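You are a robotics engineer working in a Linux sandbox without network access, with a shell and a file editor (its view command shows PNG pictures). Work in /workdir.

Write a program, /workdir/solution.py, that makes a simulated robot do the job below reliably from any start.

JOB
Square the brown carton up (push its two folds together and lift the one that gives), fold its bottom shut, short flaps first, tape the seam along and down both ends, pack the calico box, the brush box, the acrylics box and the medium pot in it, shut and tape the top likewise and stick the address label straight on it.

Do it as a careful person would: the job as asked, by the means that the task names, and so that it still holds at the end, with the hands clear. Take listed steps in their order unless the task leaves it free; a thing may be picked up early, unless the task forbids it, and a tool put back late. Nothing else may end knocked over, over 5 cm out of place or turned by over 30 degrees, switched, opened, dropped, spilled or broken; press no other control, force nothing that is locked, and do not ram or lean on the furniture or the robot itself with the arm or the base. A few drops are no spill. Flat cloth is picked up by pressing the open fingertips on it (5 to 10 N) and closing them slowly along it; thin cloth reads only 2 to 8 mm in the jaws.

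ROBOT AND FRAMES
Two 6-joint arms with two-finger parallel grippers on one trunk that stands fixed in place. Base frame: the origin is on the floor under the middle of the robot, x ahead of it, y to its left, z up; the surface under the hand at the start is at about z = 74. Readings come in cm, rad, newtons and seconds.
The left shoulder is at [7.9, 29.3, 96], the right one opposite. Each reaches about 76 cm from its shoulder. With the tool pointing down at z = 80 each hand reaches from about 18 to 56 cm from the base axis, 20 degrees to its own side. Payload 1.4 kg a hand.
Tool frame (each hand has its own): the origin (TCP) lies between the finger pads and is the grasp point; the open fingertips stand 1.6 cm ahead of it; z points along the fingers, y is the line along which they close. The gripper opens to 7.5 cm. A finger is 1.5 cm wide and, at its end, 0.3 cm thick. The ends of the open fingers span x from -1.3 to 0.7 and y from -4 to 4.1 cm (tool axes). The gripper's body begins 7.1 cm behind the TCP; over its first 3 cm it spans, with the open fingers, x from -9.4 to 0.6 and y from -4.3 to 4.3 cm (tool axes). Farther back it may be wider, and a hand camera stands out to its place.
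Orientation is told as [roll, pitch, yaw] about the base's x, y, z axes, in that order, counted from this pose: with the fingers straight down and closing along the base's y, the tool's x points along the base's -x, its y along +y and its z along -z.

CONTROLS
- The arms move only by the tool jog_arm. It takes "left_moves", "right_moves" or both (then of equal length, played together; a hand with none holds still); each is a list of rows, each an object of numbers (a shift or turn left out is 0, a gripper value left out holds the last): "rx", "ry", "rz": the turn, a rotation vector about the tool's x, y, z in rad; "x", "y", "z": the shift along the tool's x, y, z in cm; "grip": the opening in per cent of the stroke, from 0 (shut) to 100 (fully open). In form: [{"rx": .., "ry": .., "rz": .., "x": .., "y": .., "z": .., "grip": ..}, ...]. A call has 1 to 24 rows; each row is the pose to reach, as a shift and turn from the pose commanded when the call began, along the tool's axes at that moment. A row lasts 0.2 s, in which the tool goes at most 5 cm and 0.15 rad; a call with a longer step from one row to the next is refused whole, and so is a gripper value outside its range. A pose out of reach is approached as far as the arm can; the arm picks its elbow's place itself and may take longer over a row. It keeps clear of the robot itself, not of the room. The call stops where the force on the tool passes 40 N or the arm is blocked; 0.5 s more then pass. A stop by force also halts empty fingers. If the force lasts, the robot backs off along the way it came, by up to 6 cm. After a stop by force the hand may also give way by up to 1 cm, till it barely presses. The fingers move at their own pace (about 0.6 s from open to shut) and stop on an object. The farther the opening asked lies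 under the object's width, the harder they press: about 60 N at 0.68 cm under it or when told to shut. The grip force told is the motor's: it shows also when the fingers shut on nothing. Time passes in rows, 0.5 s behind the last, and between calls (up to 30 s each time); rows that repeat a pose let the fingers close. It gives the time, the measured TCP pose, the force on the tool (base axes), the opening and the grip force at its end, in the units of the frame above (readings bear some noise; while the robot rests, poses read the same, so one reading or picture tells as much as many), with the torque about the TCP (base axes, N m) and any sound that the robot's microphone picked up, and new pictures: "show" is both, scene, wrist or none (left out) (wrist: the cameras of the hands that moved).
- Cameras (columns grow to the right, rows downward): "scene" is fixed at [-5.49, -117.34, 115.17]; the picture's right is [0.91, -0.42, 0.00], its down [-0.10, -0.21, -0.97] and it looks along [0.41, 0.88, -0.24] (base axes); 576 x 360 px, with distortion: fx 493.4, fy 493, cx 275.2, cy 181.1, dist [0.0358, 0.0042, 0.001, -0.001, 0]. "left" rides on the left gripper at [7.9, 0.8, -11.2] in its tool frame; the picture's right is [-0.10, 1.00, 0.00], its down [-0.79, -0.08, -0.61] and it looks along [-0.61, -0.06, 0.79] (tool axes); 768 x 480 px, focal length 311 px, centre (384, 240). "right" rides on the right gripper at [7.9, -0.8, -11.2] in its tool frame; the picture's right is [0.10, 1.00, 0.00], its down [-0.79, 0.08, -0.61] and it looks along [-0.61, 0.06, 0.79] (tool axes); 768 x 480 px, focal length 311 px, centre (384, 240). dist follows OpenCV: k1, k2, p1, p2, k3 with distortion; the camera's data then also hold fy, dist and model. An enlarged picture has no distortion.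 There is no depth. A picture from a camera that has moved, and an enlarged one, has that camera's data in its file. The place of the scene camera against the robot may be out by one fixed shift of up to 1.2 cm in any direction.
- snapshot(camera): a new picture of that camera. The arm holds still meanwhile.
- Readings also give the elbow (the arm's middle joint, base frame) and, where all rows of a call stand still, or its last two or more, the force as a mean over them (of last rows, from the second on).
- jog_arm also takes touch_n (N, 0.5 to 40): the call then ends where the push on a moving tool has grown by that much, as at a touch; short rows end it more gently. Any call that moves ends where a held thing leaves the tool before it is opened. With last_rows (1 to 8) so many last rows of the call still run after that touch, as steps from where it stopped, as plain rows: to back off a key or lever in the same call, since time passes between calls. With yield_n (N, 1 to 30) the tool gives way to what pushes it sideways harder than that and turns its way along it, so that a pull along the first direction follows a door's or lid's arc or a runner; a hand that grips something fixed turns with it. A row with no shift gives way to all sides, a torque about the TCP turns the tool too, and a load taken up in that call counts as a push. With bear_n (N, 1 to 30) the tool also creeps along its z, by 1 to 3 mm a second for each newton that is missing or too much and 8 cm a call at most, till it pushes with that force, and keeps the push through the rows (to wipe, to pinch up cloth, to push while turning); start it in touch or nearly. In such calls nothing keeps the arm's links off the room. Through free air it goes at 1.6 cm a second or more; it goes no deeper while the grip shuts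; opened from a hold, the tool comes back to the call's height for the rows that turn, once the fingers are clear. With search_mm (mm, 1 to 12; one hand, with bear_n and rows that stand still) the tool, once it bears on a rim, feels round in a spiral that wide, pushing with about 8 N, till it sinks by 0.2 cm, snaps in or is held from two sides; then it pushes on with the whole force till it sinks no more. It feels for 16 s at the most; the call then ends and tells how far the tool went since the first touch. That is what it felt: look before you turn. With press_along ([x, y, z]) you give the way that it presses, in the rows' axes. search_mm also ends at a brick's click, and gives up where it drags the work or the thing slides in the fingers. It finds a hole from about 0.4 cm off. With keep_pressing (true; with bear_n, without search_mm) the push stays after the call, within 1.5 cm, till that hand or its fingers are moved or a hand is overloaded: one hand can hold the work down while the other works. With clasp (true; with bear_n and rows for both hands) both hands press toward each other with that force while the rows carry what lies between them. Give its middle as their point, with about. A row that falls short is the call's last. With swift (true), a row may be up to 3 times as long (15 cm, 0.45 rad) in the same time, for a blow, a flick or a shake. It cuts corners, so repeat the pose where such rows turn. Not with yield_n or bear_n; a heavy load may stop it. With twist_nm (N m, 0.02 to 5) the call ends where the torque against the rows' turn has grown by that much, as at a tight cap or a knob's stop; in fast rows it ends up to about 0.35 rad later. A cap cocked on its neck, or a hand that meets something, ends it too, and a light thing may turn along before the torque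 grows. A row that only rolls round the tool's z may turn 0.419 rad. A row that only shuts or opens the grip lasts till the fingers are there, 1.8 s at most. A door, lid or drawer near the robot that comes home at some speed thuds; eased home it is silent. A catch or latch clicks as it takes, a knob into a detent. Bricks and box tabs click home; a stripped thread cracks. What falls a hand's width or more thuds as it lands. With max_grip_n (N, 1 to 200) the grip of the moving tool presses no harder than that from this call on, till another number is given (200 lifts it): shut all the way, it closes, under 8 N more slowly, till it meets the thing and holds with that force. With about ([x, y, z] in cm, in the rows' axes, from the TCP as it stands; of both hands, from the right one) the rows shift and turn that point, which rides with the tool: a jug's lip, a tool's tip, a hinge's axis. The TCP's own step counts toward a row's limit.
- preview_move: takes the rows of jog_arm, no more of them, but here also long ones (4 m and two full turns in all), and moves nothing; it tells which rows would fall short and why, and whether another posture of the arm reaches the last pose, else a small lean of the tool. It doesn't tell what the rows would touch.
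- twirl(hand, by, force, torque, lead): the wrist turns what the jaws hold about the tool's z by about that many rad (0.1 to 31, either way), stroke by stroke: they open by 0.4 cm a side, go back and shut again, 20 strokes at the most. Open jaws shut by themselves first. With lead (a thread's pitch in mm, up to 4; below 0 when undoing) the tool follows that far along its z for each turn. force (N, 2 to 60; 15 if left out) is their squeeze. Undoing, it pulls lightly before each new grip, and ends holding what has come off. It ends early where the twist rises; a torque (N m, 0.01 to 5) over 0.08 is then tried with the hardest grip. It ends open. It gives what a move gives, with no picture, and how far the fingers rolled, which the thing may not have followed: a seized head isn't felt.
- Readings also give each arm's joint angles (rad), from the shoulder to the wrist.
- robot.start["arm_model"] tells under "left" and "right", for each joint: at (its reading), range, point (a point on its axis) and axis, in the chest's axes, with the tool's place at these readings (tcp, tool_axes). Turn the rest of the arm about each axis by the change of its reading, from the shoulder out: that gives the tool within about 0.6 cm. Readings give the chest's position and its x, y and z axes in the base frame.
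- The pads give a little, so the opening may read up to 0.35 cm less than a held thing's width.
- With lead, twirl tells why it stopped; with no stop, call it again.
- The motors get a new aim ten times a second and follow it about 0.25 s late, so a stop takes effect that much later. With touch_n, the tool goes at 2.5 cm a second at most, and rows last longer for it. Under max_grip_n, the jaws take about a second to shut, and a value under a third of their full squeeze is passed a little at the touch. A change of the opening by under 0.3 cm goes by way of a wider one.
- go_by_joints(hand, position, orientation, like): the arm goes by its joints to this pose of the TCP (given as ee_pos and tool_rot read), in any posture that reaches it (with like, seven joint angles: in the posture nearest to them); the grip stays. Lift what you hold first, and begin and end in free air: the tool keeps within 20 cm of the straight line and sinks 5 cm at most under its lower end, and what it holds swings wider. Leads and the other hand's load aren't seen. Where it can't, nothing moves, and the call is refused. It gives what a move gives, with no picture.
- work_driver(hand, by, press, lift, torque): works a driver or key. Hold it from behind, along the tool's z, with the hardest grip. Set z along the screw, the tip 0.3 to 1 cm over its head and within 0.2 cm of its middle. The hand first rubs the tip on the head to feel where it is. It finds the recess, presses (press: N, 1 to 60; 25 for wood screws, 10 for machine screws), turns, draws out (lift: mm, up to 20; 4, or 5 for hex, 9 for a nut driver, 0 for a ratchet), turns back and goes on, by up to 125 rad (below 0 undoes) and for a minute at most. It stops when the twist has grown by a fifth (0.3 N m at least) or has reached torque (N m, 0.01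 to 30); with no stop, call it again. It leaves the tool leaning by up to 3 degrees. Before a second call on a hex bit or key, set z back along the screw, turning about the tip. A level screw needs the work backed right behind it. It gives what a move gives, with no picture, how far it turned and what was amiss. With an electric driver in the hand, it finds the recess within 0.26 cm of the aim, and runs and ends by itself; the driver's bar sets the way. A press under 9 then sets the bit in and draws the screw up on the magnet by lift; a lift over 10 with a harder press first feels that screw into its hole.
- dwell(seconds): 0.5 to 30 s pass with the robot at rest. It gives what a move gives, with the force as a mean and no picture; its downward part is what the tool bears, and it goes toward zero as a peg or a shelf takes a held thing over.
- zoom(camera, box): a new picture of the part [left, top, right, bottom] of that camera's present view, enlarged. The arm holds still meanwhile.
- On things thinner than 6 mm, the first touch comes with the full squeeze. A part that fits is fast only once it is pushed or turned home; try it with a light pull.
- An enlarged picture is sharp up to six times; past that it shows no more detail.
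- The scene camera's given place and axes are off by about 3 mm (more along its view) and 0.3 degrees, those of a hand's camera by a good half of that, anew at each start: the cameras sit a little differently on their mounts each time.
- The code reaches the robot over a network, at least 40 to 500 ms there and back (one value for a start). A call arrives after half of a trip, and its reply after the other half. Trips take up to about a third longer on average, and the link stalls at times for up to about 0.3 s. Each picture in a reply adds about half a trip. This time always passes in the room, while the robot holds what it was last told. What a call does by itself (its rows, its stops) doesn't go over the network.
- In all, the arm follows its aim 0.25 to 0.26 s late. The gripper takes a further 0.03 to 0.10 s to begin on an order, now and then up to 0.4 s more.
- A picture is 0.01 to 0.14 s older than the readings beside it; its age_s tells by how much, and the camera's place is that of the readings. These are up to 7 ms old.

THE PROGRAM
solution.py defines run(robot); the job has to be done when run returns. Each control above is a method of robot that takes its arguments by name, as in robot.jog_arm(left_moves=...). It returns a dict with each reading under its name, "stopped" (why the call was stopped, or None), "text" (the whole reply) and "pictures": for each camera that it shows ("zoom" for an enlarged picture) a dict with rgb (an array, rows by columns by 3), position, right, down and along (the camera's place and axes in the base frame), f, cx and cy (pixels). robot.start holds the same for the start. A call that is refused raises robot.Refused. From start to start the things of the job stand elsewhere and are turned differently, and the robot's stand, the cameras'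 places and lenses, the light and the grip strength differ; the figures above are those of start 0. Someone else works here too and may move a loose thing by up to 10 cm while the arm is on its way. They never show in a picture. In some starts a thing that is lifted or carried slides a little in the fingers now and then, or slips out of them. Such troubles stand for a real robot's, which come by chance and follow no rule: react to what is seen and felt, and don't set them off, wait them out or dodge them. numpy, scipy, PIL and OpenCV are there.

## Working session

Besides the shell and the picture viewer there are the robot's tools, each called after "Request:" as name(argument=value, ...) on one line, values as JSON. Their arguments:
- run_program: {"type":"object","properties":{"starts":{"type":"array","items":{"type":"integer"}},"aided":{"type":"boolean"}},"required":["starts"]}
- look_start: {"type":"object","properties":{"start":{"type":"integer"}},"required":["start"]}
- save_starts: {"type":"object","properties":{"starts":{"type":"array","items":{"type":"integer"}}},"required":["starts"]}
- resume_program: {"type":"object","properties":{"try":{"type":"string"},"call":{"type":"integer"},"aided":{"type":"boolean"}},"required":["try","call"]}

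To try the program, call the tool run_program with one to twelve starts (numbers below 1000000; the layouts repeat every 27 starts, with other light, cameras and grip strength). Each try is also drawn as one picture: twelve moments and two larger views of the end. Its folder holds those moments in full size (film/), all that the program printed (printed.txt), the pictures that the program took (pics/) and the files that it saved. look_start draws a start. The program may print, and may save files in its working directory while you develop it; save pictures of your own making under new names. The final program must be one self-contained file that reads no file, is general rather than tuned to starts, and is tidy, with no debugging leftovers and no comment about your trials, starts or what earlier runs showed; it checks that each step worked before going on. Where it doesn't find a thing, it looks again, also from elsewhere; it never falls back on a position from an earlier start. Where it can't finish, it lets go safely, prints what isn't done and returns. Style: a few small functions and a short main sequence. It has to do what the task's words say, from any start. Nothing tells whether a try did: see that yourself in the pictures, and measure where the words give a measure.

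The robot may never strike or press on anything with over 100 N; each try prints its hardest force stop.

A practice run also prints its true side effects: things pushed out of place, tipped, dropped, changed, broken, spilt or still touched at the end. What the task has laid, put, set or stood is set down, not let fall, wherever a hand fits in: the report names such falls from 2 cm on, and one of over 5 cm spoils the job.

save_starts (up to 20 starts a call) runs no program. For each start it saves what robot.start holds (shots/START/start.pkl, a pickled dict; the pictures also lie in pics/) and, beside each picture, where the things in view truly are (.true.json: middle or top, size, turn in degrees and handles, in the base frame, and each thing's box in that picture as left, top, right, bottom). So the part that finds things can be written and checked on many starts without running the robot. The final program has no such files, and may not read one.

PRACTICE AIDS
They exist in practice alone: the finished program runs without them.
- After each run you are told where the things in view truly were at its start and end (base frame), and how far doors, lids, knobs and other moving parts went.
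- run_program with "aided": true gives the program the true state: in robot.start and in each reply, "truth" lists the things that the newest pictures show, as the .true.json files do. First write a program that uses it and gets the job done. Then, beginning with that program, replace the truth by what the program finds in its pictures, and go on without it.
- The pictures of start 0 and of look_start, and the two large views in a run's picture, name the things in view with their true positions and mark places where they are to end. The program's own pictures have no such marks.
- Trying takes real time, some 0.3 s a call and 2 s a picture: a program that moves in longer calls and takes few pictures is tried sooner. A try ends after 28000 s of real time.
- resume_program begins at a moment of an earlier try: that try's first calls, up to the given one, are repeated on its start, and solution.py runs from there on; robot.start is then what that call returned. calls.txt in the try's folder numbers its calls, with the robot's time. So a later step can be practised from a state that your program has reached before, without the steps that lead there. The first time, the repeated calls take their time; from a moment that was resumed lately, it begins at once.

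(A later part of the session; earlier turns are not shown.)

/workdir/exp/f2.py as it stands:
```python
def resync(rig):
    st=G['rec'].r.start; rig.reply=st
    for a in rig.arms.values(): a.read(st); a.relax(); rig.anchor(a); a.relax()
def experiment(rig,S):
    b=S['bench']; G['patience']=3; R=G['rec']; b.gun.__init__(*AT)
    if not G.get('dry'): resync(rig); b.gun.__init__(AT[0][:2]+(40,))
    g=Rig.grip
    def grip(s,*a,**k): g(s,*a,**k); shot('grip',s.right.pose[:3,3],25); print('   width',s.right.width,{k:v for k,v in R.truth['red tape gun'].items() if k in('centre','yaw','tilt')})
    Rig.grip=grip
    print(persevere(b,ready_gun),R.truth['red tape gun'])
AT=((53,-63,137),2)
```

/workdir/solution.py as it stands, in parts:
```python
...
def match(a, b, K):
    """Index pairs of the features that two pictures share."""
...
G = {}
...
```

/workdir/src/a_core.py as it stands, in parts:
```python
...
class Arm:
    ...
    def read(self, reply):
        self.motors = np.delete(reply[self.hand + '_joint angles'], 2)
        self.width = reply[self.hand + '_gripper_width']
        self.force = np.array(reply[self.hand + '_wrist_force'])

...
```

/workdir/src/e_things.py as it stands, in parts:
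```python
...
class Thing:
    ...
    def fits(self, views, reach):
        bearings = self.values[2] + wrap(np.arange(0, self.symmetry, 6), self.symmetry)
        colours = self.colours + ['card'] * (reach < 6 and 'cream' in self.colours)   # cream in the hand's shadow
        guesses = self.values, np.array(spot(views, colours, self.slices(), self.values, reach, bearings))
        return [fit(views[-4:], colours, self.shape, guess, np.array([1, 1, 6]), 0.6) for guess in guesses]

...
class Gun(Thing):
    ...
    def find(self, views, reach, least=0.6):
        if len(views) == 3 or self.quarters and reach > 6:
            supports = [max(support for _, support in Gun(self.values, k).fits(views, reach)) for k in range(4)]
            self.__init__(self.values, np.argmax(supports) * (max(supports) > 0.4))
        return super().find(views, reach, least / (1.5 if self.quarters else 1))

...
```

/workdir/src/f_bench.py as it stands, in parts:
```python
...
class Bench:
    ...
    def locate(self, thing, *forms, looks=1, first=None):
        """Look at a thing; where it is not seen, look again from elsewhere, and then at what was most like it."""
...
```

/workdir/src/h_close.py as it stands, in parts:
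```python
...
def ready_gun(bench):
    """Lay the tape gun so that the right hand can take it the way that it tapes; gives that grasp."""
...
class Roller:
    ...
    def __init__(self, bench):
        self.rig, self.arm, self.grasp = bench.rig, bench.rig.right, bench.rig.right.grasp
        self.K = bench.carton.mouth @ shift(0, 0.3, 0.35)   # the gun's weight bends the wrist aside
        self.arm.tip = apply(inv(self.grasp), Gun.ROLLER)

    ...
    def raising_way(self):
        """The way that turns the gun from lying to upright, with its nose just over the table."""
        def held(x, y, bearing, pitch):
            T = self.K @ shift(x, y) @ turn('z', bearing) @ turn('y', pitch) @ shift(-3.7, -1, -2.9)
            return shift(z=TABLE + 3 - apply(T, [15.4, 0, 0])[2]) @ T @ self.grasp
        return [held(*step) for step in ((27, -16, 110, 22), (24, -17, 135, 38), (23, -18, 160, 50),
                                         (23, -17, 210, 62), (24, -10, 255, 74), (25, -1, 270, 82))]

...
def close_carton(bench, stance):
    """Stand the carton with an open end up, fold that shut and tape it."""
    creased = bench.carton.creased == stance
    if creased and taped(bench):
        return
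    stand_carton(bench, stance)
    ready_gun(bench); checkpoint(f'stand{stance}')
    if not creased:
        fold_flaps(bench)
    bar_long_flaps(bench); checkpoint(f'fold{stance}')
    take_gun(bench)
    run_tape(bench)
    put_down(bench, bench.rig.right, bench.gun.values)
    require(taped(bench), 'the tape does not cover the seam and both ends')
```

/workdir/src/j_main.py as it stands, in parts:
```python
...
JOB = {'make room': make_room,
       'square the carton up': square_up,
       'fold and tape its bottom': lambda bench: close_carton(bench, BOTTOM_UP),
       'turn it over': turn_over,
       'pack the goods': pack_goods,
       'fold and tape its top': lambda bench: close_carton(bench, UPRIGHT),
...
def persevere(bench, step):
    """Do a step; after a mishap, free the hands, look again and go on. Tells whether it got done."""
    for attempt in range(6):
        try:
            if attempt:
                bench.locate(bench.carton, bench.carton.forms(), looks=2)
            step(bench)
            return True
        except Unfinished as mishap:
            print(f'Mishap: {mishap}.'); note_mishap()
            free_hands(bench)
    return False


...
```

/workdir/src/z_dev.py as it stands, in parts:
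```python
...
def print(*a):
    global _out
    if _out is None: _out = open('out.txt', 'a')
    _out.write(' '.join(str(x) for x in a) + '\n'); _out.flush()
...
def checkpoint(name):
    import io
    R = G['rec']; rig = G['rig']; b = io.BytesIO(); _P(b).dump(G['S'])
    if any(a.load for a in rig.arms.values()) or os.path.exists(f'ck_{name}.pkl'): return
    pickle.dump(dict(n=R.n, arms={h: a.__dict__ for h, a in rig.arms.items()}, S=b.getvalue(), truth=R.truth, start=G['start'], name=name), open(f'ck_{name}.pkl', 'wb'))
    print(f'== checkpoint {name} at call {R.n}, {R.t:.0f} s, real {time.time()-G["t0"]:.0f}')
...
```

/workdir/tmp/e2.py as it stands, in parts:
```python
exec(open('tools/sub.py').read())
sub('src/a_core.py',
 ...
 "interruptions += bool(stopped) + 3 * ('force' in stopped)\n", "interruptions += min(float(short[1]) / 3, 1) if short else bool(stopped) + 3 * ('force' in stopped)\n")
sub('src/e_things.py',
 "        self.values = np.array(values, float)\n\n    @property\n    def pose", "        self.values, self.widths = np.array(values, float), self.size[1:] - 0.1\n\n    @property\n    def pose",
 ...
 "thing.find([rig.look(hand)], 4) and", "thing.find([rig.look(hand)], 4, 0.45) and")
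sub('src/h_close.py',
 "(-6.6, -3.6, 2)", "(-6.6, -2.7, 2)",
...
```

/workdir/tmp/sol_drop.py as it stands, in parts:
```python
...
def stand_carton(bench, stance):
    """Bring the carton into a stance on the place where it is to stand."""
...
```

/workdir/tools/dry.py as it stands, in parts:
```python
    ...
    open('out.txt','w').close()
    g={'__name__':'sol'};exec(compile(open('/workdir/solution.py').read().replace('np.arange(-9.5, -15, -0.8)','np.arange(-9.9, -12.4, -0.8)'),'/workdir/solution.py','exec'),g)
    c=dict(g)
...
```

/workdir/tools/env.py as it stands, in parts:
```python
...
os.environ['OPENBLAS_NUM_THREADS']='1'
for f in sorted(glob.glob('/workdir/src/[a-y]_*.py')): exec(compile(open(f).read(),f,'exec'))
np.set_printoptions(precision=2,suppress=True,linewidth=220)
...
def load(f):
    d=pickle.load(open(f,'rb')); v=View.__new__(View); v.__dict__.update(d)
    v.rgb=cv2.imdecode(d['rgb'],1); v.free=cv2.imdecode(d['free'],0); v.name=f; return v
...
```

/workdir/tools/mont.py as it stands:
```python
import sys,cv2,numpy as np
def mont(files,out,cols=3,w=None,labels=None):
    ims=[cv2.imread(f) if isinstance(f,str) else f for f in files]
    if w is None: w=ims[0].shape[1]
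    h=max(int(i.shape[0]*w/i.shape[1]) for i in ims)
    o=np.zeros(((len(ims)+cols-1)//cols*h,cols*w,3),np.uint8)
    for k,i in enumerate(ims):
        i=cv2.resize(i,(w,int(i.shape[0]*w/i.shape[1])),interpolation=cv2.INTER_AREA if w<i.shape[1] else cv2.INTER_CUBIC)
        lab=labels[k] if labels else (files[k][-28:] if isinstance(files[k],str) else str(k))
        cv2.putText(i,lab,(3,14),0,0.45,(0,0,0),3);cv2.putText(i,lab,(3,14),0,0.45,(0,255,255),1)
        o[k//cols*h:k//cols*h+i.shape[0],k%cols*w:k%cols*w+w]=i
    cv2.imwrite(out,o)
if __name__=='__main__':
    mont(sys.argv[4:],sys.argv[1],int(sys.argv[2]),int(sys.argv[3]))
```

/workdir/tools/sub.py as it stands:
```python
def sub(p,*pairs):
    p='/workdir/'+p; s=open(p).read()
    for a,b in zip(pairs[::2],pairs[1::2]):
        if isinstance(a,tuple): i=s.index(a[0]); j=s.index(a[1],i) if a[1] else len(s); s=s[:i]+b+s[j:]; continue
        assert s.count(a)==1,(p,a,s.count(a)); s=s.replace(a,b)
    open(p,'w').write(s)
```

View /workdir/tmp/o.png

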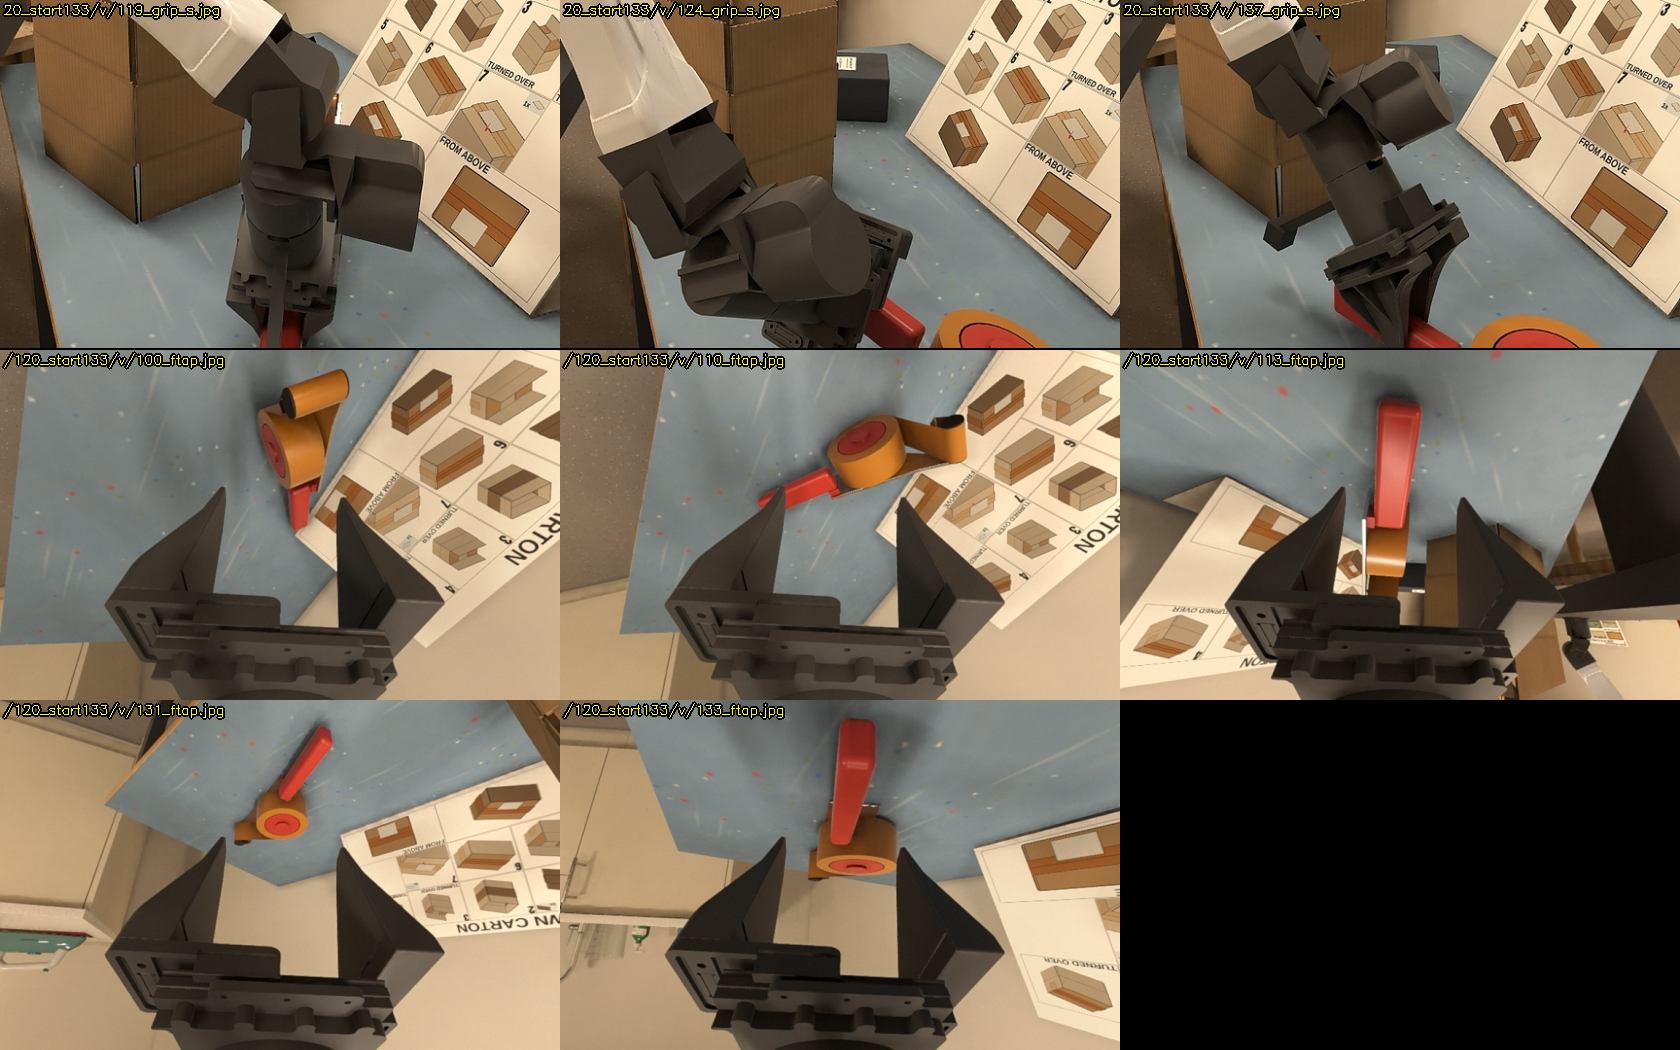

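```bash
cd /workdir && python3 - <<'E'
exec(open('tools/sub.py').read())
sub('src/e_things.py','''        if len(views) == 3 or self.quarters and reach > 6:
            supports = [max(support for _, support in Gun(self.values, k).fits(views, reach)) for k in range(4)]
            self.__init__(self.values, np.argmax(supports) * (max(supports) > 0.4))
''','''        """It takes three views to be sure that it has fallen on another side."""
        if len(views) < 4 and reach > (6 if self.quarters else 12):
            supports = [max(support for _, support in Gun(self.values, k).fits(views, reach)) for k in range(4)]
            quarters = np.argmax(supports) * (max(supports) > 0.4)
            if quarters not in (0, self.quarters) and len(views) < 3:
                return False
            self.__init__(self.values, quarters)
''')
sub('src/h_close.py','''    stand_carton(bench, stance)
    ready_gun(bench); checkpoint(f'stand{stance}')
''','''    stand_carton(bench, stance)
    ready_gun(bench)
    bench.locate(bench.carton)
    stand_carton(bench, stance); checkpoint(f'stand{stance}')
''')
E
./mk exp/f2.py runs/114_start128/ck_stand1.pkl nodry; sed -n 237,241p runs/114_start128/calls.txt
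```

```text
19:07:26
237 696.2 s snapshot
238 701.0 s jog_arm
239 701.5 s snapshot
240 712.6 s jog_arm
241 713.1 s snapshot
```

Request:
resume_program(try="114_start128", call=240, aided=true)

```text
start 128: the program ran to its end; ended at 920 s after 72 calls; force stops 0; side effects: none; picture: runs/121_start128/film.png
truly, at the start (base frame, cm): calico box middle [43.7, -6.7, 75.8], turned 16.0 degrees; brown carton inside top [47.4, -23.8, 81.8], turned -74.0 degrees; brush box middle [41.8, 0.1, 75.0], turned 16.0 degrees; acrylics box middle [35.9, 6.2, 75.7], turned 16.0 degrees; medium pot middle [43.7, 17.7, 75.9], turned -92.0 degrees; address label middle [59.6, 4.1, 81.5], turned -74.0 degrees; used flat brush middle [25.1, 47.0, 84.6], turned -45.0 degrees; used round brush middle [24.1, 46.7, 84.1], turned -45.0 degrees; used filbert brush middle [25.2, 48.2, 83.6], turned -45.0 degrees; brown brush pot middle [23.3, 48.8, 80.2], turned -45.0 degrees; brown carton left bottom flap middle [42.5, -21.6, 74.8], turned to 0.0 degrees (shut 90.0, open 0.0); brown carton front bottom flap middle [43.1, -25.0, 74.2], turned to 0.0 degrees (shut 90.0, open 0.0); brown carton left wall middle [50.4, -19.3, 74.8], turned to 2.0 degrees (shut 90.0, open 0.0); brown carton back bottom flap middle [47.2, -39.5, 75.1], turned to 0.0 degrees (shut 90.0, open 0.0); brown carton right bottom flap middle [48.6, -42.7, 74.4], turned to -0.0 degrees (shut 90.0, open 0.0); brown carton back wall middle [55.5, -37.1, 75.1], turned to 178.0 degrees (shut 90.0, open 0.0)
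truly, at the end (base frame, cm): brown carton middle [40.7, -20.8, 86.4], turned -42.0 degrees; calico box middle [33.4, 19.7, 75.8], turned 46.0 degrees; brown carton inside top [45.8, -15.1, 90.6], turned -42.0 degrees; brush box middle [51.2, 12.8, 75.0], turned 16.0 degrees; acrylics box middle [35.9, 6.2, 75.7], turned 16.0 degrees; medium pot middle [43.7, 17.7, 75.9], turned -92.0 degrees; address label middle [59.6, 4.1, 81.5], turned -74.0 degrees; red tape gun middle [56.5, -49.7, 76.9], turned 43.0 degrees; used round brush middle [24.1, 46.7, 84.1], turned -45.0 degrees; used flat brush middle [25.0, 47.1, 84.5], turned -50.0 degrees; used filbert brush middle [25.2, 48.2, 83.6], turned -45.0 degrees; brown carton right wall middle [54.1, -22.4, 86.4], turned to 90.1 degrees (shut 90.0, open 0.0); brown carton front bottom flap middle [43.2, -17.9, 91.2], turned to 90.2 degrees (shut 90.0, open 0.0); brown brush pot middle [23.3, 48.8, 80.2], turned -45.0 degrees; brown carton right top flap middle [54.1, -22.5, 78.2], turned to -0.0 degrees (shut 90.0, open 0.0); brown carton front top flap middle [40.7, -20.7, 77.8], turned to 1.3 degrees (shut 90.0, open 0.0)
truly, parts that move: brown carton left bottom flap turns from 90 (shut) to 0 (open) degrees: 0 at the start, 0 to 112.9 on the way, 90 at the end; brown carton front bottom flap turns from 90 (shut) to 0 (open) degrees: 0 at the start, 0 to 90.3 on the way, 90.2 at the end; brown carton left wall turns from 90 (shut) to 0 (open) degrees: 2 at the start, 2 to 135 on the way, 90.1 at the end; brown carton back bottom flap turns from 90 (shut) to 0 (open) degrees: 0 at the start, 0 to 90.3 on the way, 90.3 at the end; brown carton right bottom flap turns from 90 (shut) to 0 (open) degrees: -0 at the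 start, -0 to 114.4 on the way, 90 at the end; brown carton back wall turns from 90 (shut) to 0 (open) degrees: 178 at the start, 45 to 178 on the way, 89.9 at the end; brown carton left top flap turns from 90 (shut) to 0 (open) degrees: 0 at the start, 0 to 0 on the way, 0 at the end; brown carton front top flap turns from 90 (shut) to 0 (open) degrees: 0 at the start, 0 to 3.5 on the way, 1.3 at the end
```

```bash
cd /workdir; cut -c1-170 runs/121_start128/out.txt; python3 tools/mont.py tmp/o.png 3 500 runs/121_start128/v/*grip_s.jpg
```

```text
[136] find tape g FAILED s0.29 53.0,-63.0,40.0  err -1.8,-2.3,-97.0 
[141] find tape g  s0.51 51.7,-63.1,136.4  err -3.1,-2.4,-.6 
   quarters 2 true tilt 176
[147] find tape g  s0.54 52.3,-64.7,-2.1  err 2.0,3.2,-3.1 
   quarters 2 true tilt 174
[150] find tape g  s0.59 50.6,-65.3,-3.2  err .3,2.6,-4.2 
   quarters 2 true tilt 174
   width 2.19 {'centre': [50.4, -68.7, 76.7], 'yaw': -3.0, 'tilt': 175}
   width 6.95 {'centre': [57.6, -46.0, 80.5], 'yaw': -51.0, 'tilt': 90}
[168] find tape g  s0.46 53.2,-41.8,-36.5  err -.2,1.9,-.5 
   quarters 1 true tilt 90
[170] find tape g  s0.75 53.8,-42.0,-35.6  err .4,1.7,.4 
   quarters 1 true tilt 90
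   width 3.4 {'centre': [53.5, -43.7, 78.9], 'yaw': -36.0, 'tilt': 90}
   width 6.99 {'centre': [57.6, -47.1, 78.6], 'yaw': -43.0, 'tilt': 16}
[187] find tape g  s0.86 55.9,-46.5,-44.6   
[189] find tape g  s0.90 56.2,-46.6,-43.4  err -.4,.0,-.4 
   width 2.19 {'centre': [56.6, -46.6, 76.9], 'yaw': -43.0, 'tilt': 0}
[204] find tape g  s0.81 56.2,-49.7,42.8  err -.3,0,-.2 
True {'name': 'red tape gun', 'centre': [56.5, -49.7, 76.9], 'size': [30.7, 12.5, 5.8], 'yaw': 43.0, 'tilt': 0, 'foot_top_z': [74.0, 79.8], 'handles': [[50.8, -57.4, 76.9
end 204 calls 919 s real 164 cpu 22
```

```bash
cd /workdir && cat > tools/t_brush.py <<'E'
import pickle,glob,numpy as np,sys,re
known=('carton','calico','brush box','acrylics','medium pot','address','tape')
for d in sorted(sum([glob.glob(f'runs/{r}_*') for r in sys.argv[1:]],[])):
    try: L=pickle.load(open(d+'/log.pkl','rb'))
    except: continue
    last={}
    for n,k,r in L:
        for t in r.get('truth',[]):
            if any(s in t['name'] for s in known) or 'centre' not in t: continue
            v=np.r_[t['centre'],t.get('yaw',0)/8]
            if t['name'] in last and np.abs(v-last[t['name']][1]).max()>.3: print(d[5:],t['name'],last[t['name']][0],n,last[t['name']][1],v)
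            last[t['name']]=n,v
E
python3 tools/t_brush.py 111 114 118 121 | head -20; cat src/c_survey.py src/i_pack.py; grep -n "say(\|shot(\|keep(\|checkpoint\|note_mishap\|print(\|inhand\|G\[\|G\.\|\.info" src/[a-j]_*.py | grep -v "; say(.*)$" | cut -c1-250
```

```text
SURVEY = {'left': [[0.21, -0.39, 2.58, 0.19, 1.08, 0.49], [-0.14, -0.49, 2.1, 1.19, 0.86, 0.14],
                   [0.91, -0.3, 1.88, 1.25, 2.25, 0.07], [1.14, -0.61, 2.64, 0.71, 2.29, -0.9],
                   [0.48, 0.34, 1.12, 1.43, 1.8, -1.06]],
          'right': [[0.4, 0.45, 1.16, 1.39, 1.44, 0.19], [0.94, -0.56, 2.48, 0.68, 2.34, 0.11],
                    [-0.09, -1.0, 2.5, 1.01, 1.18, -1.67], [-0.35, -0.1, 2.27, 1.23, 0.59, -1.22],
                    [-0.27, 0.26, 1.86, 1.34, 1.0, -0.25]]}
OVERVIEW = {'left': [[40, 22, TABLE], [45, 4, TABLE]], 'right': [[50, -24, TABLE], [60, -52, TABLE]]}


def survey(rig):
    """Look at the table from several postures and calibrate the arms on these pictures."""
    views = [View(rig.robot.start['pictures'][hand], rig.arms[hand]) for hand in HANDS]
    postures = [SURVEY[hand] + [rig.arms[hand].vantage(point, 42) for point in OVERVIEW[hand]] for hand in HANDS]
    for left, right in zip(*postures):
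        rig.swing(left, right, hold=4)
        views += [rig.look(hand) for hand in HANDS]
    calibrate(views)
    return views


# ---------------------------------------------------------------- packing and labelling

def packing_style(bench, thing, T, y):
    """How the right hand can grasp a thing at a pose so that both fit into the carton, or None."""
    styles = {(bearing, along, lean, side): abs(lean) / 20 for bearing, along, lean, side in thing.styles()
              if -20 <= lean <= 10 and abs(0.19 * lean + along) < 2 - thing.size[0] / 35 * (along != 0) and side * y >= 0}
    return next((style for cost, _, style in bench.holds(thing, T, [bench.rig.right], styles) if cost < 2.5), None)


def lower_in(bench, lean, y, z):
    """Set the held thing down in the carton, so far from its middle and so high."""
    rig, carton, arm, thing = bench.rig, bench.carton, bench.rig.right, bench.rig.right.load

    def inside(y, z):
        return carton.pose @ shift(0, y, z) @ thing.grasp(0, -0.19 * lean, lean, 2.6 * y)
    rig.swing(right=inside(0, 19.5), over=19.5)
    bench.locate(carton); print('inhand',thing.name[:3],lean,inhand(thing))
    rig.move(right=inside(0, 18.5), speed=6)
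    rig.settle('right', tries=1)
    rig.move(right=[inside(0, 7.5), inside(y, 7), inside(y, z - 0.2)], speed=9); say('in','r')
    require(arm.pose[2, 3] < inside(y, 9.4 - thing.size[2])[2, 3], f'the {thing.name} does not go in')
    let_go(rig, arm, 1)
    bench.things.remove(thing)
    rig.move(right=[inside(0, 10), inside(0, 18)]); say('out'); shot('out',cams='r')


def fell_in(bench, thing):
    """Whether a thing that was last known over the open carton is nowhere on the table, and its colour shows inside."""
    with contextlib.suppress(Unfinished):
        bench.locate(thing)
    if bench.carton.distance([thing.pose[:3, 3]]) > 0:
        return False
    view = bench.look_at(bench.rig.right, bench.carton.mouth[:3, 3], 26); keep('inside',view)
    return chart([view], thing.colours, bench.carton.pose @ shift(-10, -6.5, 4), (20, 13), 2)[0].sum() > 20


def bring_near(bench, thing, y):
    """Lay a thing where the right hand can take it; other goods make way if they have to."""
    wish = np.r_[apply(on_table(*bench.stand), [-20, 7, 0])[:2], 30]
    others = [other for other in bench.others(thing) if other in bench.goods]
    others.sort(key=lambda other: -np.linalg.norm(other.values[:2] - wish[:2]))
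    while not carry(bench, thing, (
            place for place in bench.places(thing, wish, range(-180, 180, 20), bench.others(thing), 2, reach=12)
            if all(packing_style(bench, thing, shift(d, d) @ on_table(*place), y) for d in (0.6, -0.6)))):
        require(others, f'the {thing.name} cannot be brought near')
        set_aside(bench, others.pop(), [relay(bench)])


def pack(bench, thing, y, z):
    """Put a thing in the carton with the right hand."""
    if not packing_style(bench, thing, bench.locate(thing), y):
        bring_near(bench, thing, y)
    style = packing_style(bench, thing, thing.pose, y); print('style',thing.name[:3],style and _v(style),thing.values)
    require(style, f'the {thing.name} is out of reach')
    take(bench, thing, bench.rig.right, thing.grasp(*style))
    lower_in(bench, style[2], y, z)


def pack_goods(bench):
    """Pack the goods in two stacks: the brush box on the calico box, the pot on the acrylics box."""
    for thing in bench.goods[::-1]:
        if thing in bench.things and fell_in(bench, thing):
            bench.things.remove(thing)
    for thing, y, z in zip(bench.goods, (-3.7, -3.7, 3.2, 3.2), (0.75, 4.35, 0.75, 4.15)):
        if thing in bench.things:
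            stand_carton(bench, UPRIGHT)
            pack(bench, thing, y, z)
    bench.locate(bench.carton)


def peeling_way(bench):
    """The hand's way to the label's free end and off its feeder, as straight and as level as reach and room allow.

    Also gives the hand's pose in the frame of a label that it is about to lay down."""
    B = bench.label.pose @ shift(-3.6, 0, 7.45)
    for dip, bearing, side in sorted(lattice(range(15, 44, 4), range(-60, 1, 10), (90, -90)),
                                     key=lambda option: option @ [1, -0.5, -0.1]):
        grasp, laying = (hand_at(FREE, toward(bearing, d), toward(bearing + side, 0)) for d in (dip, max(33 + bearing / 1.8, 4)))
        way = [B @ shift(*step) @ grasp for step in (-4 * toward(bearing, 5), FREE, (-3, 0, 1), (-5, 0, 4), (-6, 0, 9))]
        if all(bench.rig.left.ik(T)[1] > 0.02 and bench.clearance(apply(T, hull(3)), bench.label) > 1.2 for T in way[:4]):
            return way, laying
    raise Unfinished('the label is out of reach')


def peel_label(bench):
    """Pinch the label's free end and draw it off its feeder; gives the hand's pose for laying it down."""
    rig = bench.rig
    bench.locate(bench.label, first=rig.left)
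    way, laying = peeling_way(bench)
    bench.visit(rig.left, way[0], 3)
    rig.settle('left')
    rig.move(way[1], speed=4, hold=2)
    rig.grip(10, left=0); say(f'pinch {rig.left.width} {_v(way[1][:3,2]@bench.label.pose[:3,:3],2)}','l'); shot('pinch',cams='l')
    require(rig.left.width < 0.25, 'the fingers do not shut on the label')
    rig.move(way[2:], speed=4); shot('peeled',cams='l')
    return laying


def lay_label(bench, laying):
    """Lay the label on the left long flap, far end first, and dab it down."""
    rig, K = bench.rig, bench.carton.mouth @ shift(-2, 4, 0.35)

    def held(x, z):
        return K @ shift(x, 0, z) @ laying

    def dab(x, z, press=0):
        return K @ hand_at([x, 0, z], toward(120, 50), -UP), -press * UP
    rig.swing(held(-1.4, 5.8), dab(8, 4)[0], over=K[2, 3] - TABLE + 8, grips=dict(right=0))
    rig.settle(*HANDS); shot('hover',K[:3,3],14,cams='r')
    rig.move([held(-1.6, 4.7), held(-2.5, 3), held(-2.9, 2), held(-3, 1)], speed=3); shot('low',K[:3,3],14)
    rig.move(right=[dab(3, 2), dab(3, 0.3), dab(3, 0.3, 6)], speed=6)
    rig.move(held(-3, 1.6), grips=dict(left=1.6), hold=2)
    rig.move([held(-3, 1.6) @ shift(z=-back) for back in (2.5, 7)], speed=4)
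    for x in (0, -3, 3):
        rig.move(right=[(rig.right.fk(rig.right.goal), FREE), shift(z=1.5) @ rig.right.fk(rig.right.goal),
                        dab(x, 1.8), dab(x, 0.3), dab(x, 0.3, 7)], speed=8, hold=2)
    rig.move(right=[dab(3, 0.3), dab(3, 4)])


def label_skew(bench):
    """By how many degrees the label lies askew on the carton's top; None if it is not there."""
    C, bearing = bench.locate(bench.carton), bench.carton.values[2]
    label = Thing('stuck label', ['white'], [block((-4.5, 4.5), (-3, 3), (10.25, 10.35))],
                  values=(*apply(C, [-1.5, 4, 0])[:2], bearing))
    found = label.find([bench.view], 5) and np.all(np.abs(inv(C) @ label.pose)[:2, 3] < (8, 6))
    print('label',found,_v((inv(C)@label.pose)[:2,3]),round(wrap(label.values[2]-bench.carton.values[2],180),1))
    return abs(wrap(label.values[2] - bearing, 180)) if found else None


def stick_label(bench):
    if (skew := label_skew(bench)) is None:
        lay_label(bench, peel_label(bench))
        skew = label_skew(bench)
    require(skew is not None, 'the label is not on the carton')
    require(skew < 8, 'the label is askew')
src/a_core.py:426:        view = View(self.robot.snapshot(camera=hand)['pictures'][hand], self.arms.get(hand))
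src/g_square.py:246:            near.info = 'carton', twin.values.copy(), stance, True; keep('bottom',near); print('strip',stance,[round(100*tape_contrast(near, bottom, -11.35, z)) for z in (-2.7, -3.7, -4.7)])
src/g_square.py:247:            if min(tape_contrast(near, bottom, -11.35, z) for z in (-2.7, -3.7, -4.7)) > 0.15 or G.get('dry'):
src/h_close.py:133:    tip = apply(inv(carton.mouth) @ arm.pose, EDGE); print('   tip',_v(tip))
src/h_close.py:364:        self.roll_to(wall, -5.6, 47, 6); shot('down',self.K[:3,3],18)
src/h_close.py:394:    print('tape',_v(np.array(seam+shaded+lit)*100,0)); far.info = near.info = 'carton', carton.values.copy(), carton.stance, True; keep('end',far); keep('endl',near)
src/h_close.py:395:    covered = min(seam) > 0.33 and min(lit) > 0.15 and min(shaded) > 0.05 or G.get('dry')
src/h_close.py:409:    stand_carton(bench, stance); checkpoint(f'stand{stance}')
src/h_close.py:412:    bar_long_flaps(bench); checkpoint(f'fold{stance}')
src/i_pack.py:19:    bench.locate(carton); print('inhand',thing.name[:3],lean,inhand(thing))
src/i_pack.py:35:    view = bench.look_at(bench.rig.right, bench.carton.mouth[:3, 3], 26); keep('inside',view)
src/i_pack.py:55:    style = packing_style(bench, thing, thing.pose, y); print('style',thing.name[:3],style and _v(style),thing.values)
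src/i_pack.py:97:    rig.move(way[2:], speed=4); shot('peeled',cams='l')
src/i_pack.py:111:    rig.settle(*HANDS); shot('hover',K[:3,3],14,cams='r')
src/i_pack.py:112:    rig.move([held(-1.6, 4.7), held(-2.5, 3), held(-2.9, 2), held(-3, 1)], speed=3); shot('low',K[:3,3],14)
src/i_pack.py:128:    print('label',found,_v((inv(C)@label.pose)[:2,3]),round(wrap(label.values[2]-bench.carton.values[2],180),1))
src/j_main.py:23:            print(f'Mishap: {mishap}.'); note_mishap()
src/j_main.py:38:        print(f'Stopped: {trouble}.')
src/j_main.py:39:    print(f'Not done: {", ".join(undone)}.' if undone else 'The carton is packed, taped and labelled.')
```

```bash
cd /workdir && python3 - <<'E'
exec(open('tools/sub.py').read())
sub('src/j_main.py','''        except Unfinished as mishap:''','''        except (Unfinished, bench.rig.robot.Refused) as mishap:''')
sub('src/h_close.py','''((27, -16, 110, 22), (24, -17, 135, 38), (23, -18, 160, 50),''','''((27, -16, 110, 26), (24, -17, 135, 42), (23, -18, 160, 53),''')
E
cat > final <<'E'
#!/usr/bin/env python3
# build the clean solution.py from src
import glob,re,ast,sys
src=''.join(open(f).read() for f in sorted(glob.glob('/workdir/src/[a-y]_*.py')))
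DEV=re.compile(r"(say|shot|keep|checkpoint|note_mishap)\(|print\('|\w+\.info = ")
out=[]
for line in src.split('\n'):
    body=line.lstrip(); indent=line[:len(line)-len(body)]
    parts=body.split('; ')
    if any(DEV.match(p) for p in parts):
        parts=[p for p in parts if not DEV.match(p)]
        if not parts: continue
        assert len(parts)==1,line
        line=indent+parts[0]
    out.append(line.replace(" or G.get('dry')",''))
text=open('/workdir/src/header.txt').read()+'\n'.join(out)
ast.parse(text); assert not re.search(r'\bG[\[.]|_v\(|\b(say|shot|keep|checkpoint|inhand)\(',text)
open(sys.argv[1] if sys.argv[1:] else '/workdir/solution.py','w').write(text)
print(len(out),'lines; longest',max(map(len,out)),'; over 120:',sum(len(l)>120 for l in out))
E
chmod +x final
cat > src/header.txt <<'E'
"""Square a carton up, fold and tape its bottom, pack four goods, fold and tape its top, and label it.

Lengths are in cm, forces in N, joint angles in rad and all other angles in degrees; poses are 4 x 4 matrices.
The arms are calibrated on their own pictures first. The main sequence is JOB, at the end of the file.
"""
E
./go end && ./dryall 0 5 2>&1 | cut -c1-160 | head -40; ./final; python3 -m pyflakes solution.py 2>&1 | head; grep -n "print(" solution.py
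```

```text
19:21:23
fold_flaps>roll_right_flap lC n=2: 0: 0.0 body-carton4, 5: 0.0 body-carton4
bar_long_flaps>visit>T LR n=2: 0: 1.9 tipA-body, 5: 1.9 tipA-body
close_carton>bar_long_flaps LR n=2: 0: 2.2 tipA-body, 5: 2.2 tipA-body
close_carton>bar_long_flaps lC n=2: 0: -0.2 body-carton4, 5: -0.2 body-carton4
lean run_tape right n=2: 0: -13 , 5: -13 
roll_to>roll LR n=2: 0: 3.1 tipA-groller, 5: 3.1 tipA-groller
lean along_seam left n=2: 0: -11 , 5: -11 
run_tape>along_seam LR n=2: 0: 3.1 tipA-groller, 5: 3.1 tipA-groller
down_near_end>roll rK n=2: 0: 2.0 motor-trunk, 5: 2.0 motor-trunk
lean brace left n=1: 0: -9 
roll_to>roll rK n=2: 0: 1.7 motor-trunk, 5: 1.7 motor-trunk
push_folds>follow lE n=1: 5: 0.2 body-addre1
set_walls blockl n=1: 5: -0.1 F13
2015 lines; longest 129 ; over 120: 14
python3.13: No module named pyflakes
2003:            print(f'Mishap: {mishap}.')
2018:        print(f'Stopped: {trouble}.')
2019:    print(f'Not done: {", ".join(undone)}.' if undone else 'The carton is packed, taped and labelled.')
```

Request:
run_program(starts=[166,167,168,169,170,171,172,173,174,175,176,177], aided=false)

```text
start 166: the program ran to its end; ended at 1231 s after 525 calls; force stops 0; side effects: none; picture: runs/122_start166/film.png
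truly, at the start (base frame, cm): brown carton middle [51.8, -21.8, 74.2], turned -84.0 degrees; calico box middle [42.9, -4.7, 75.8], turned 13.0 degrees; brown carton inside top [47.6, -22.2, 81.8], turned -84.0 degrees; brush box middle [41.3, 4.4, 75.0], turned 34.0 degrees; acrylics box middle [39.2, 19.9, 75.7], turned 48.0 degrees; medium pot middle [54.2, 11.6, 75.9], turned -47.0 degrees; address label middle [61.1, 2.8, 81.5], turned -57.0 degrees; brown carton left bottom flap middle [43.2, -19.2, 74.8], turned to 0.0 degrees (shut 90.0, open 0.0); brown carton front bottom flap middle [43.2, -22.7, 74.2], turned to 0.0 degrees (shut 90.0, open 0.0); brown carton left wall middle [51.4, -18.3, 74.8], turned to 2.0 degrees (shut 90.0, open 0.0); brown carton back bottom flap middle [44.9, -37.6, 75.1], turned to 0.0 degrees (shut 90.0, open 0.0); brown carton right bottom flap middle [45.7, -41.1, 74.4], turned to -0.0 degrees (shut 90.0, open 0.0); brown carton back wall middle [53.5, -36.7, 75.1], turned to 178.0 degrees (shut 90.0, open 0.0); brown carton left top flap middle [59.6, -17.4, 74.8], turned to 0.0 degrees (shut 90.0, open 0.0); brown carton front top flap middle [60.4, -20.8, 74.2], turned to 0.0 degrees (shut 90.0, open 0.0); brown carton right wall middle [53.9, -40.2, 74.4], turned to 2.0 degrees (shut 90.0, open 0.0)
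truly, at the end (base frame, cm): brown carton middle [52.7, -11.5, 79.0], turned -40.0 degrees; address label middle [49.1, -13.9, 84.0], turned -128.0 degrees; used round brush middle [24.1, 46.7, 84.1], turned -45.0 degrees; used flat brush middle [25.1, 47.0, 84.6], turned -45.0 degrees; used filbert brush middle [25.2, 48.2, 83.6], turned -45.0 degrees; brown brush pot middle [23.3, 48.8, 80.2], turned -45.0 degrees; brown carton back top flap middle [45.1, -20.2, 83.8], turned to 89.9 degrees (shut 90.0, open 0.0); brown carton back wall middle [42.6, -23.1, 79.0], turned to 89.2 degrees (shut 90.0, open 0.0); brown carton left top flap middle [42.0, -12.6, 83.4], turned to 89.8 degrees (shut 90.0, open 0.0); brown carton right top flap middle [53.3, -22.0, 83.4], turned to 89.8 degrees (shut 90.0, open 0.0); brown carton front top flap middle [50.2, -14.4, 83.8], turned to 90.2 degrees (shut 90.0, open 0.0); brown carton back bottom flap middle [45.1, -20.2, 74.2], turned to 90.0 degrees (shut 90.0, open 0.0); brown carton right wall middle [56.2, -24.5, 79.0], turned to 90.8 degrees (shut 90.0, open 0.0)
truly, parts that move: brown carton left bottom flap turns from 90 (shut) to 0 (open) degrees: 0 at the start, -1.7 to 108.6 on the way, 89.7 at the end; brown carton front bottom flap turns from 90 (shut) to 0 (open) degrees: 0 at the start, -0.3 to 90.3 on the way, 90 at the end; brown carton left wall turns from 90 (shut) to 0 (open) degrees: 2 at the start, 2 to 135 on the way, 90.8 at the end; brown carton back bottom flap turns from 90 (shut) to 0 (open) degrees: 0 at the start, 0 to 90.3 on the way, 90 at the end; brown carton right bottom flap turns from 90 (shut) to 0 (open) degrees: -0 at the start, -0.8 to 115.1 on the way, 89.7 at the end; brown carton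 back wall turns from 90 (shut) to 0 (open) degrees: 178 at the start, 45 to 178 on the way, 89.2 at the end; brown carton left top flap turns from 90 (shut) to 0 (open) degrees: 0 at the start, 0 to 109.9 on the way, 89.8 at the end; brown carton front top flap turns from 90 (shut) to 0 (open) degrees: 0 at the start, -1.1 to 90.2 on the way, 90.2 at the end
The carton is packed, taped and labelled.

start 167: the program ran to its end; ended at 1215 s after 521 calls; force stops 0; side effects: none; picture: runs/122_start167/film.png
truly, at the start (base frame, cm): brown carton middle [48.1, -15.1, 74.2], turned -98.0 degrees; calico box middle [38.9, 2.8, 75.8], turned 17.0 degrees; brown carton inside top [44.0, -14.4, 81.8], turned -98.0 degrees; brush box middle [35.1, 10.3, 75.0], turned 32.0 degrees; acrylics box middle [24.5, 15.7, 75.7], turned 147.0 degrees; medium pot middle [43.8, 19.9, 75.9], turned 64.0 degrees; address label middle [55.2, 11.0, 81.5], turned -77.0 degrees; brown carton front bottom flap middle [39.6, -13.8, 74.2], turned to 0.0 degrees (shut 90.0, open 0.0); brown carton back bottom flap middle [37.4, -28.6, 75.1], turned to 0.0 degrees (shut 90.0, open 0.0); brown carton left bottom flap middle [40.5, -10.4, 74.8], turned to 0.0 degrees (shut 90.0, open 0.0); brown carton right bottom flap middle [37.3, -32.2, 74.4], turned to -0.0 degrees (shut 90.0, open 0.0); brown carton back wall middle [45.9, -29.9, 75.1], turned to 178.0 degrees (shut 90.0, open 0.0); brown carton left wall middle [48.6, -11.6, 74.8], turned to 2.0 degrees (shut 90.0, open 0.0); brown carton right wall middle [45.4, -33.4, 74.4], turned to 2.0 degrees (shut 90.0, open 0.0); brown carton front top flap middle [56.7, -16.3, 74.2], turned to 0.0 degrees (shut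 90.0, open 0.0); brown carton left top flap middle [56.8, -12.8, 74.8], turned to 0.0 degrees (shut 90.0, open 0.0)
truly, at the end (base frame, cm): brown carton middle [53.7, -11.4, 79.0], turned -41.0 degrees; address label middle [49.8, -12.9, 84.0], turned -130.0 degrees; brown carton back top flap middle [45.9, -19.9, 83.8], turned to 89.9 degrees (shut 90.0, open 0.0); brown carton back wall middle [43.4, -22.8, 79.0], turned to 89.0 degrees (shut 90.0, open 0.0); brown brush pot middle [16.3, 55.9, 80.2], turned -45.0 degrees; brown carton left top flap middle [42.9, -12.3, 83.4], turned to 90.0 degrees (shut 90.0, open 0.0); brown carton right top flap middle [54.1, -21.9, 83.4], turned to 90.0 degrees (shut 90.0, open 0.0); brown carton front top flap middle [51.2, -14.2, 83.8], turned to 90.3 degrees (shut 90.0, open 0.0); brown carton left wall middle [40.1, -9.7, 79.0], turned to 91.0 degrees (shut 90.0, open 0.0); brown carton right wall middle [56.9, -24.4, 79.0], turned to 91.0 degrees (shut 90.0, open 0.0)
truly, parts that move: brown carton front bottom flap turns from 90 (shut) to 0 (open) degrees: 0 at the start, -0.1 to 90.3 on the way, 90 at the end; brown carton back bottom flap turns from 90 (shut) to 0 (open) degrees: 0 at the start, -1.2 to 90.3 on the way, 90 at the end; brown carton left bottom flap turns from 90 (shut) to 0 (open) degrees: 0 at the start, 0 to 113.3 on the way, 89.7 at the end; brown carton right bottom flap turns from 90 (shut) to 0 (open) degrees: -0 at the start, -0 to 113.5 on the way, 89.7 at the end; brown carton back wall turns from 90 (shut) to 0 (open) degrees: 178 at the start, 45 to 178 on the way, 89 at the end; brown carton left wall turns from 90 (shut) to 0 (open) degrees: 2 at the start, 2 to 135 on the way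, 91 at the end; brown carton right wall turns from 90 (shut) to 0 (open) degrees: 2 at the start, 2 to 135 on the way, 91 at the end; brown carton front top flap turns from 90 (shut) to 0 (open) degrees: 0 at the start, -1.7 to 90.3 on the way, 90.3 at the end
The carton is packed, taped and labelled.

start 168: the program ran to its end; ended at 1818 s after 682 calls; force stops 1, the hardest at 40 N; side effects: none; picture: runs/122_start168/film.png
truly, at the start (base frame, cm): brown carton middle [54.5, -20.2, 74.2], turned -84.0 degrees; calico box middle [46.1, -2.7, 75.8], turned 11.0 degrees; brown carton inside top [50.3, -20.7, 81.8], turned -84.0 degrees; brush box middle [45.2, 1.6, 75.0], turned 8.0 degrees; acrylics box middle [37.4, 19.0, 75.7], turned 53.0 degrees; medium pot middle [41.9, 12.9, 75.9], turned -42.0 degrees; address label middle [58.1, 16.0, 81.5], turned -54.0 degrees; used round brush middle [27.6, 50.2, 84.1], turned -45.0 degrees; used flat brush middle [28.6, 50.6, 84.6], turned -45.0 degrees; used filbert brush middle [28.8, 51.8, 83.6], turned -45.0 degrees; brown brush pot middle [26.9, 52.3, 80.2], turned -45.0 degrees; brown carton left bottom flap middle [45.9, -17.7, 74.8], turned to 0.0 degrees (shut 90.0, open 0.0); brown carton front bottom flap middle [45.9, -21.2, 74.2], turned to 0.0 degrees (shut 90.0, open 0.0); brown carton left wall middle [54.1, -16.7, 74.8], turned to 2.0 degrees (shut 90.0, open 0.0); brown carton back bottom flap middle [47.6, -36.1, 75.1], turned to 0.0 degrees (shut 90.0, open 0.0); narrow brown brush middle [9.3, 71.0, 75.4], turned 134.0 degrees
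truly, at the end (base frame, cm): brown carton middle [52.5, -11.5, 79.0], turned -44.0 degrees; brush box middle [43.9, 14.1, 75.0], turned -25.0 degrees; acrylics box middle [31.5, 22.8, 75.7], turned 25.0 degrees; medium pot middle [31.1, 14.1, 75.9], turned -31.0 degrees; address label middle [58.2, 16.1, 81.5], turned -54.0 degrees; used round brush middle [27.6, 50.2, 84.1], turned -45.0 degrees; used flat brush middle [28.6, 50.6, 84.6], turned -45.0 degrees; brown carton back top flap middle [41.4, -22.3, 87.6], turned to -1.1 degrees (shut 90.0, open 0.0); used filbert brush middle [28.8, 51.8, 83.6], turned -45.0 degrees; brown brush pot middle [26.9, 52.3, 80.2], turned -45.0 degrees; brown carton back wall middle [41.4, -22.2, 79.0], turned to 87.8 degrees (shut 90.0, open 0.0); brown carton right top flap middle [55.1, -24.6, 87.2], turned to -1.4 degrees (shut 90.0, open 0.0); brown carton left top flap middle [38.8, -9.1, 87.2], turned to -1.5 degrees (shut 90.0, open 0.0); brown carton back bottom flap middle [44.1, -19.4, 74.2], turned to 90.0 degrees (shut 90.0, open 0.0); brown carton right wall middle [55.0, -24.6, 79.0], turned to 92.2 degrees (shut 90.0, open 0.0); brown carton left wall middle [38.8, -9.1, 79.0], turned to 92.2 degrees (shut 90.0, open 0.0)
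truly, parts that move: brown carton left bottom flap turns from 90 (shut) to 0 (open) degrees: 0 at the start, 0 to 109.8 on the way, 89.8 at the end; brown carton front bottom flap turns from 90 (shut) to 0 (open) degrees: 0 at the start, -1.1 to 90.3 on the way, 90.1 at the end; brown carton left wall turns from 90 (shut) to 0 (open) degrees: 2 at the start, 2 to 135 on the way, 92.2 at the end; brown carton back bottom flap turns from 90 (shut) to 0 (open) degrees: 0 at the start, -1.7 to 90.2 on the way, 90 at the end; brown carton left top flap turns from 90 (shut) to 0 (open) degrees: 0 at the start, -1.5 to 0 on the way, -1.5 at the end; brown carton front top flap turns from 90 (shut) to 0 (open) degrees: 0 at the start, -0.4 to 4.4 on the way, -0.1 at the end; brown carton right bottom flap turns from 90 (shut) to 0 (open) degrees: -0 at the start, -0 to 116.3 on the way, 89.8 at the end; brown carton back wall turns from 90 (shut) to 0 (open) degrees: 178 at the start, 45 to 178 on the way, 87.8 at the end
Mishap: stopped in row 5 (right hand): the arm was blocked (forearm on something outside); the commanded pose is now the measured one.
Mishap: the calico box cannot be brought near.
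Mishap: the calico box cannot be brought near.
Mishap: the calico box cannot be brought near.
Mishap: the calico box cannot be brought near.
Mishap: the calico box cannot be brought near.
Not done: pack the goods, fold and tape its top, stick the label on.

start 169: the program ran to its end; ended at 1220 s after 517 calls; force stops 0; side effects: none; picture: runs/122_start169/film.png
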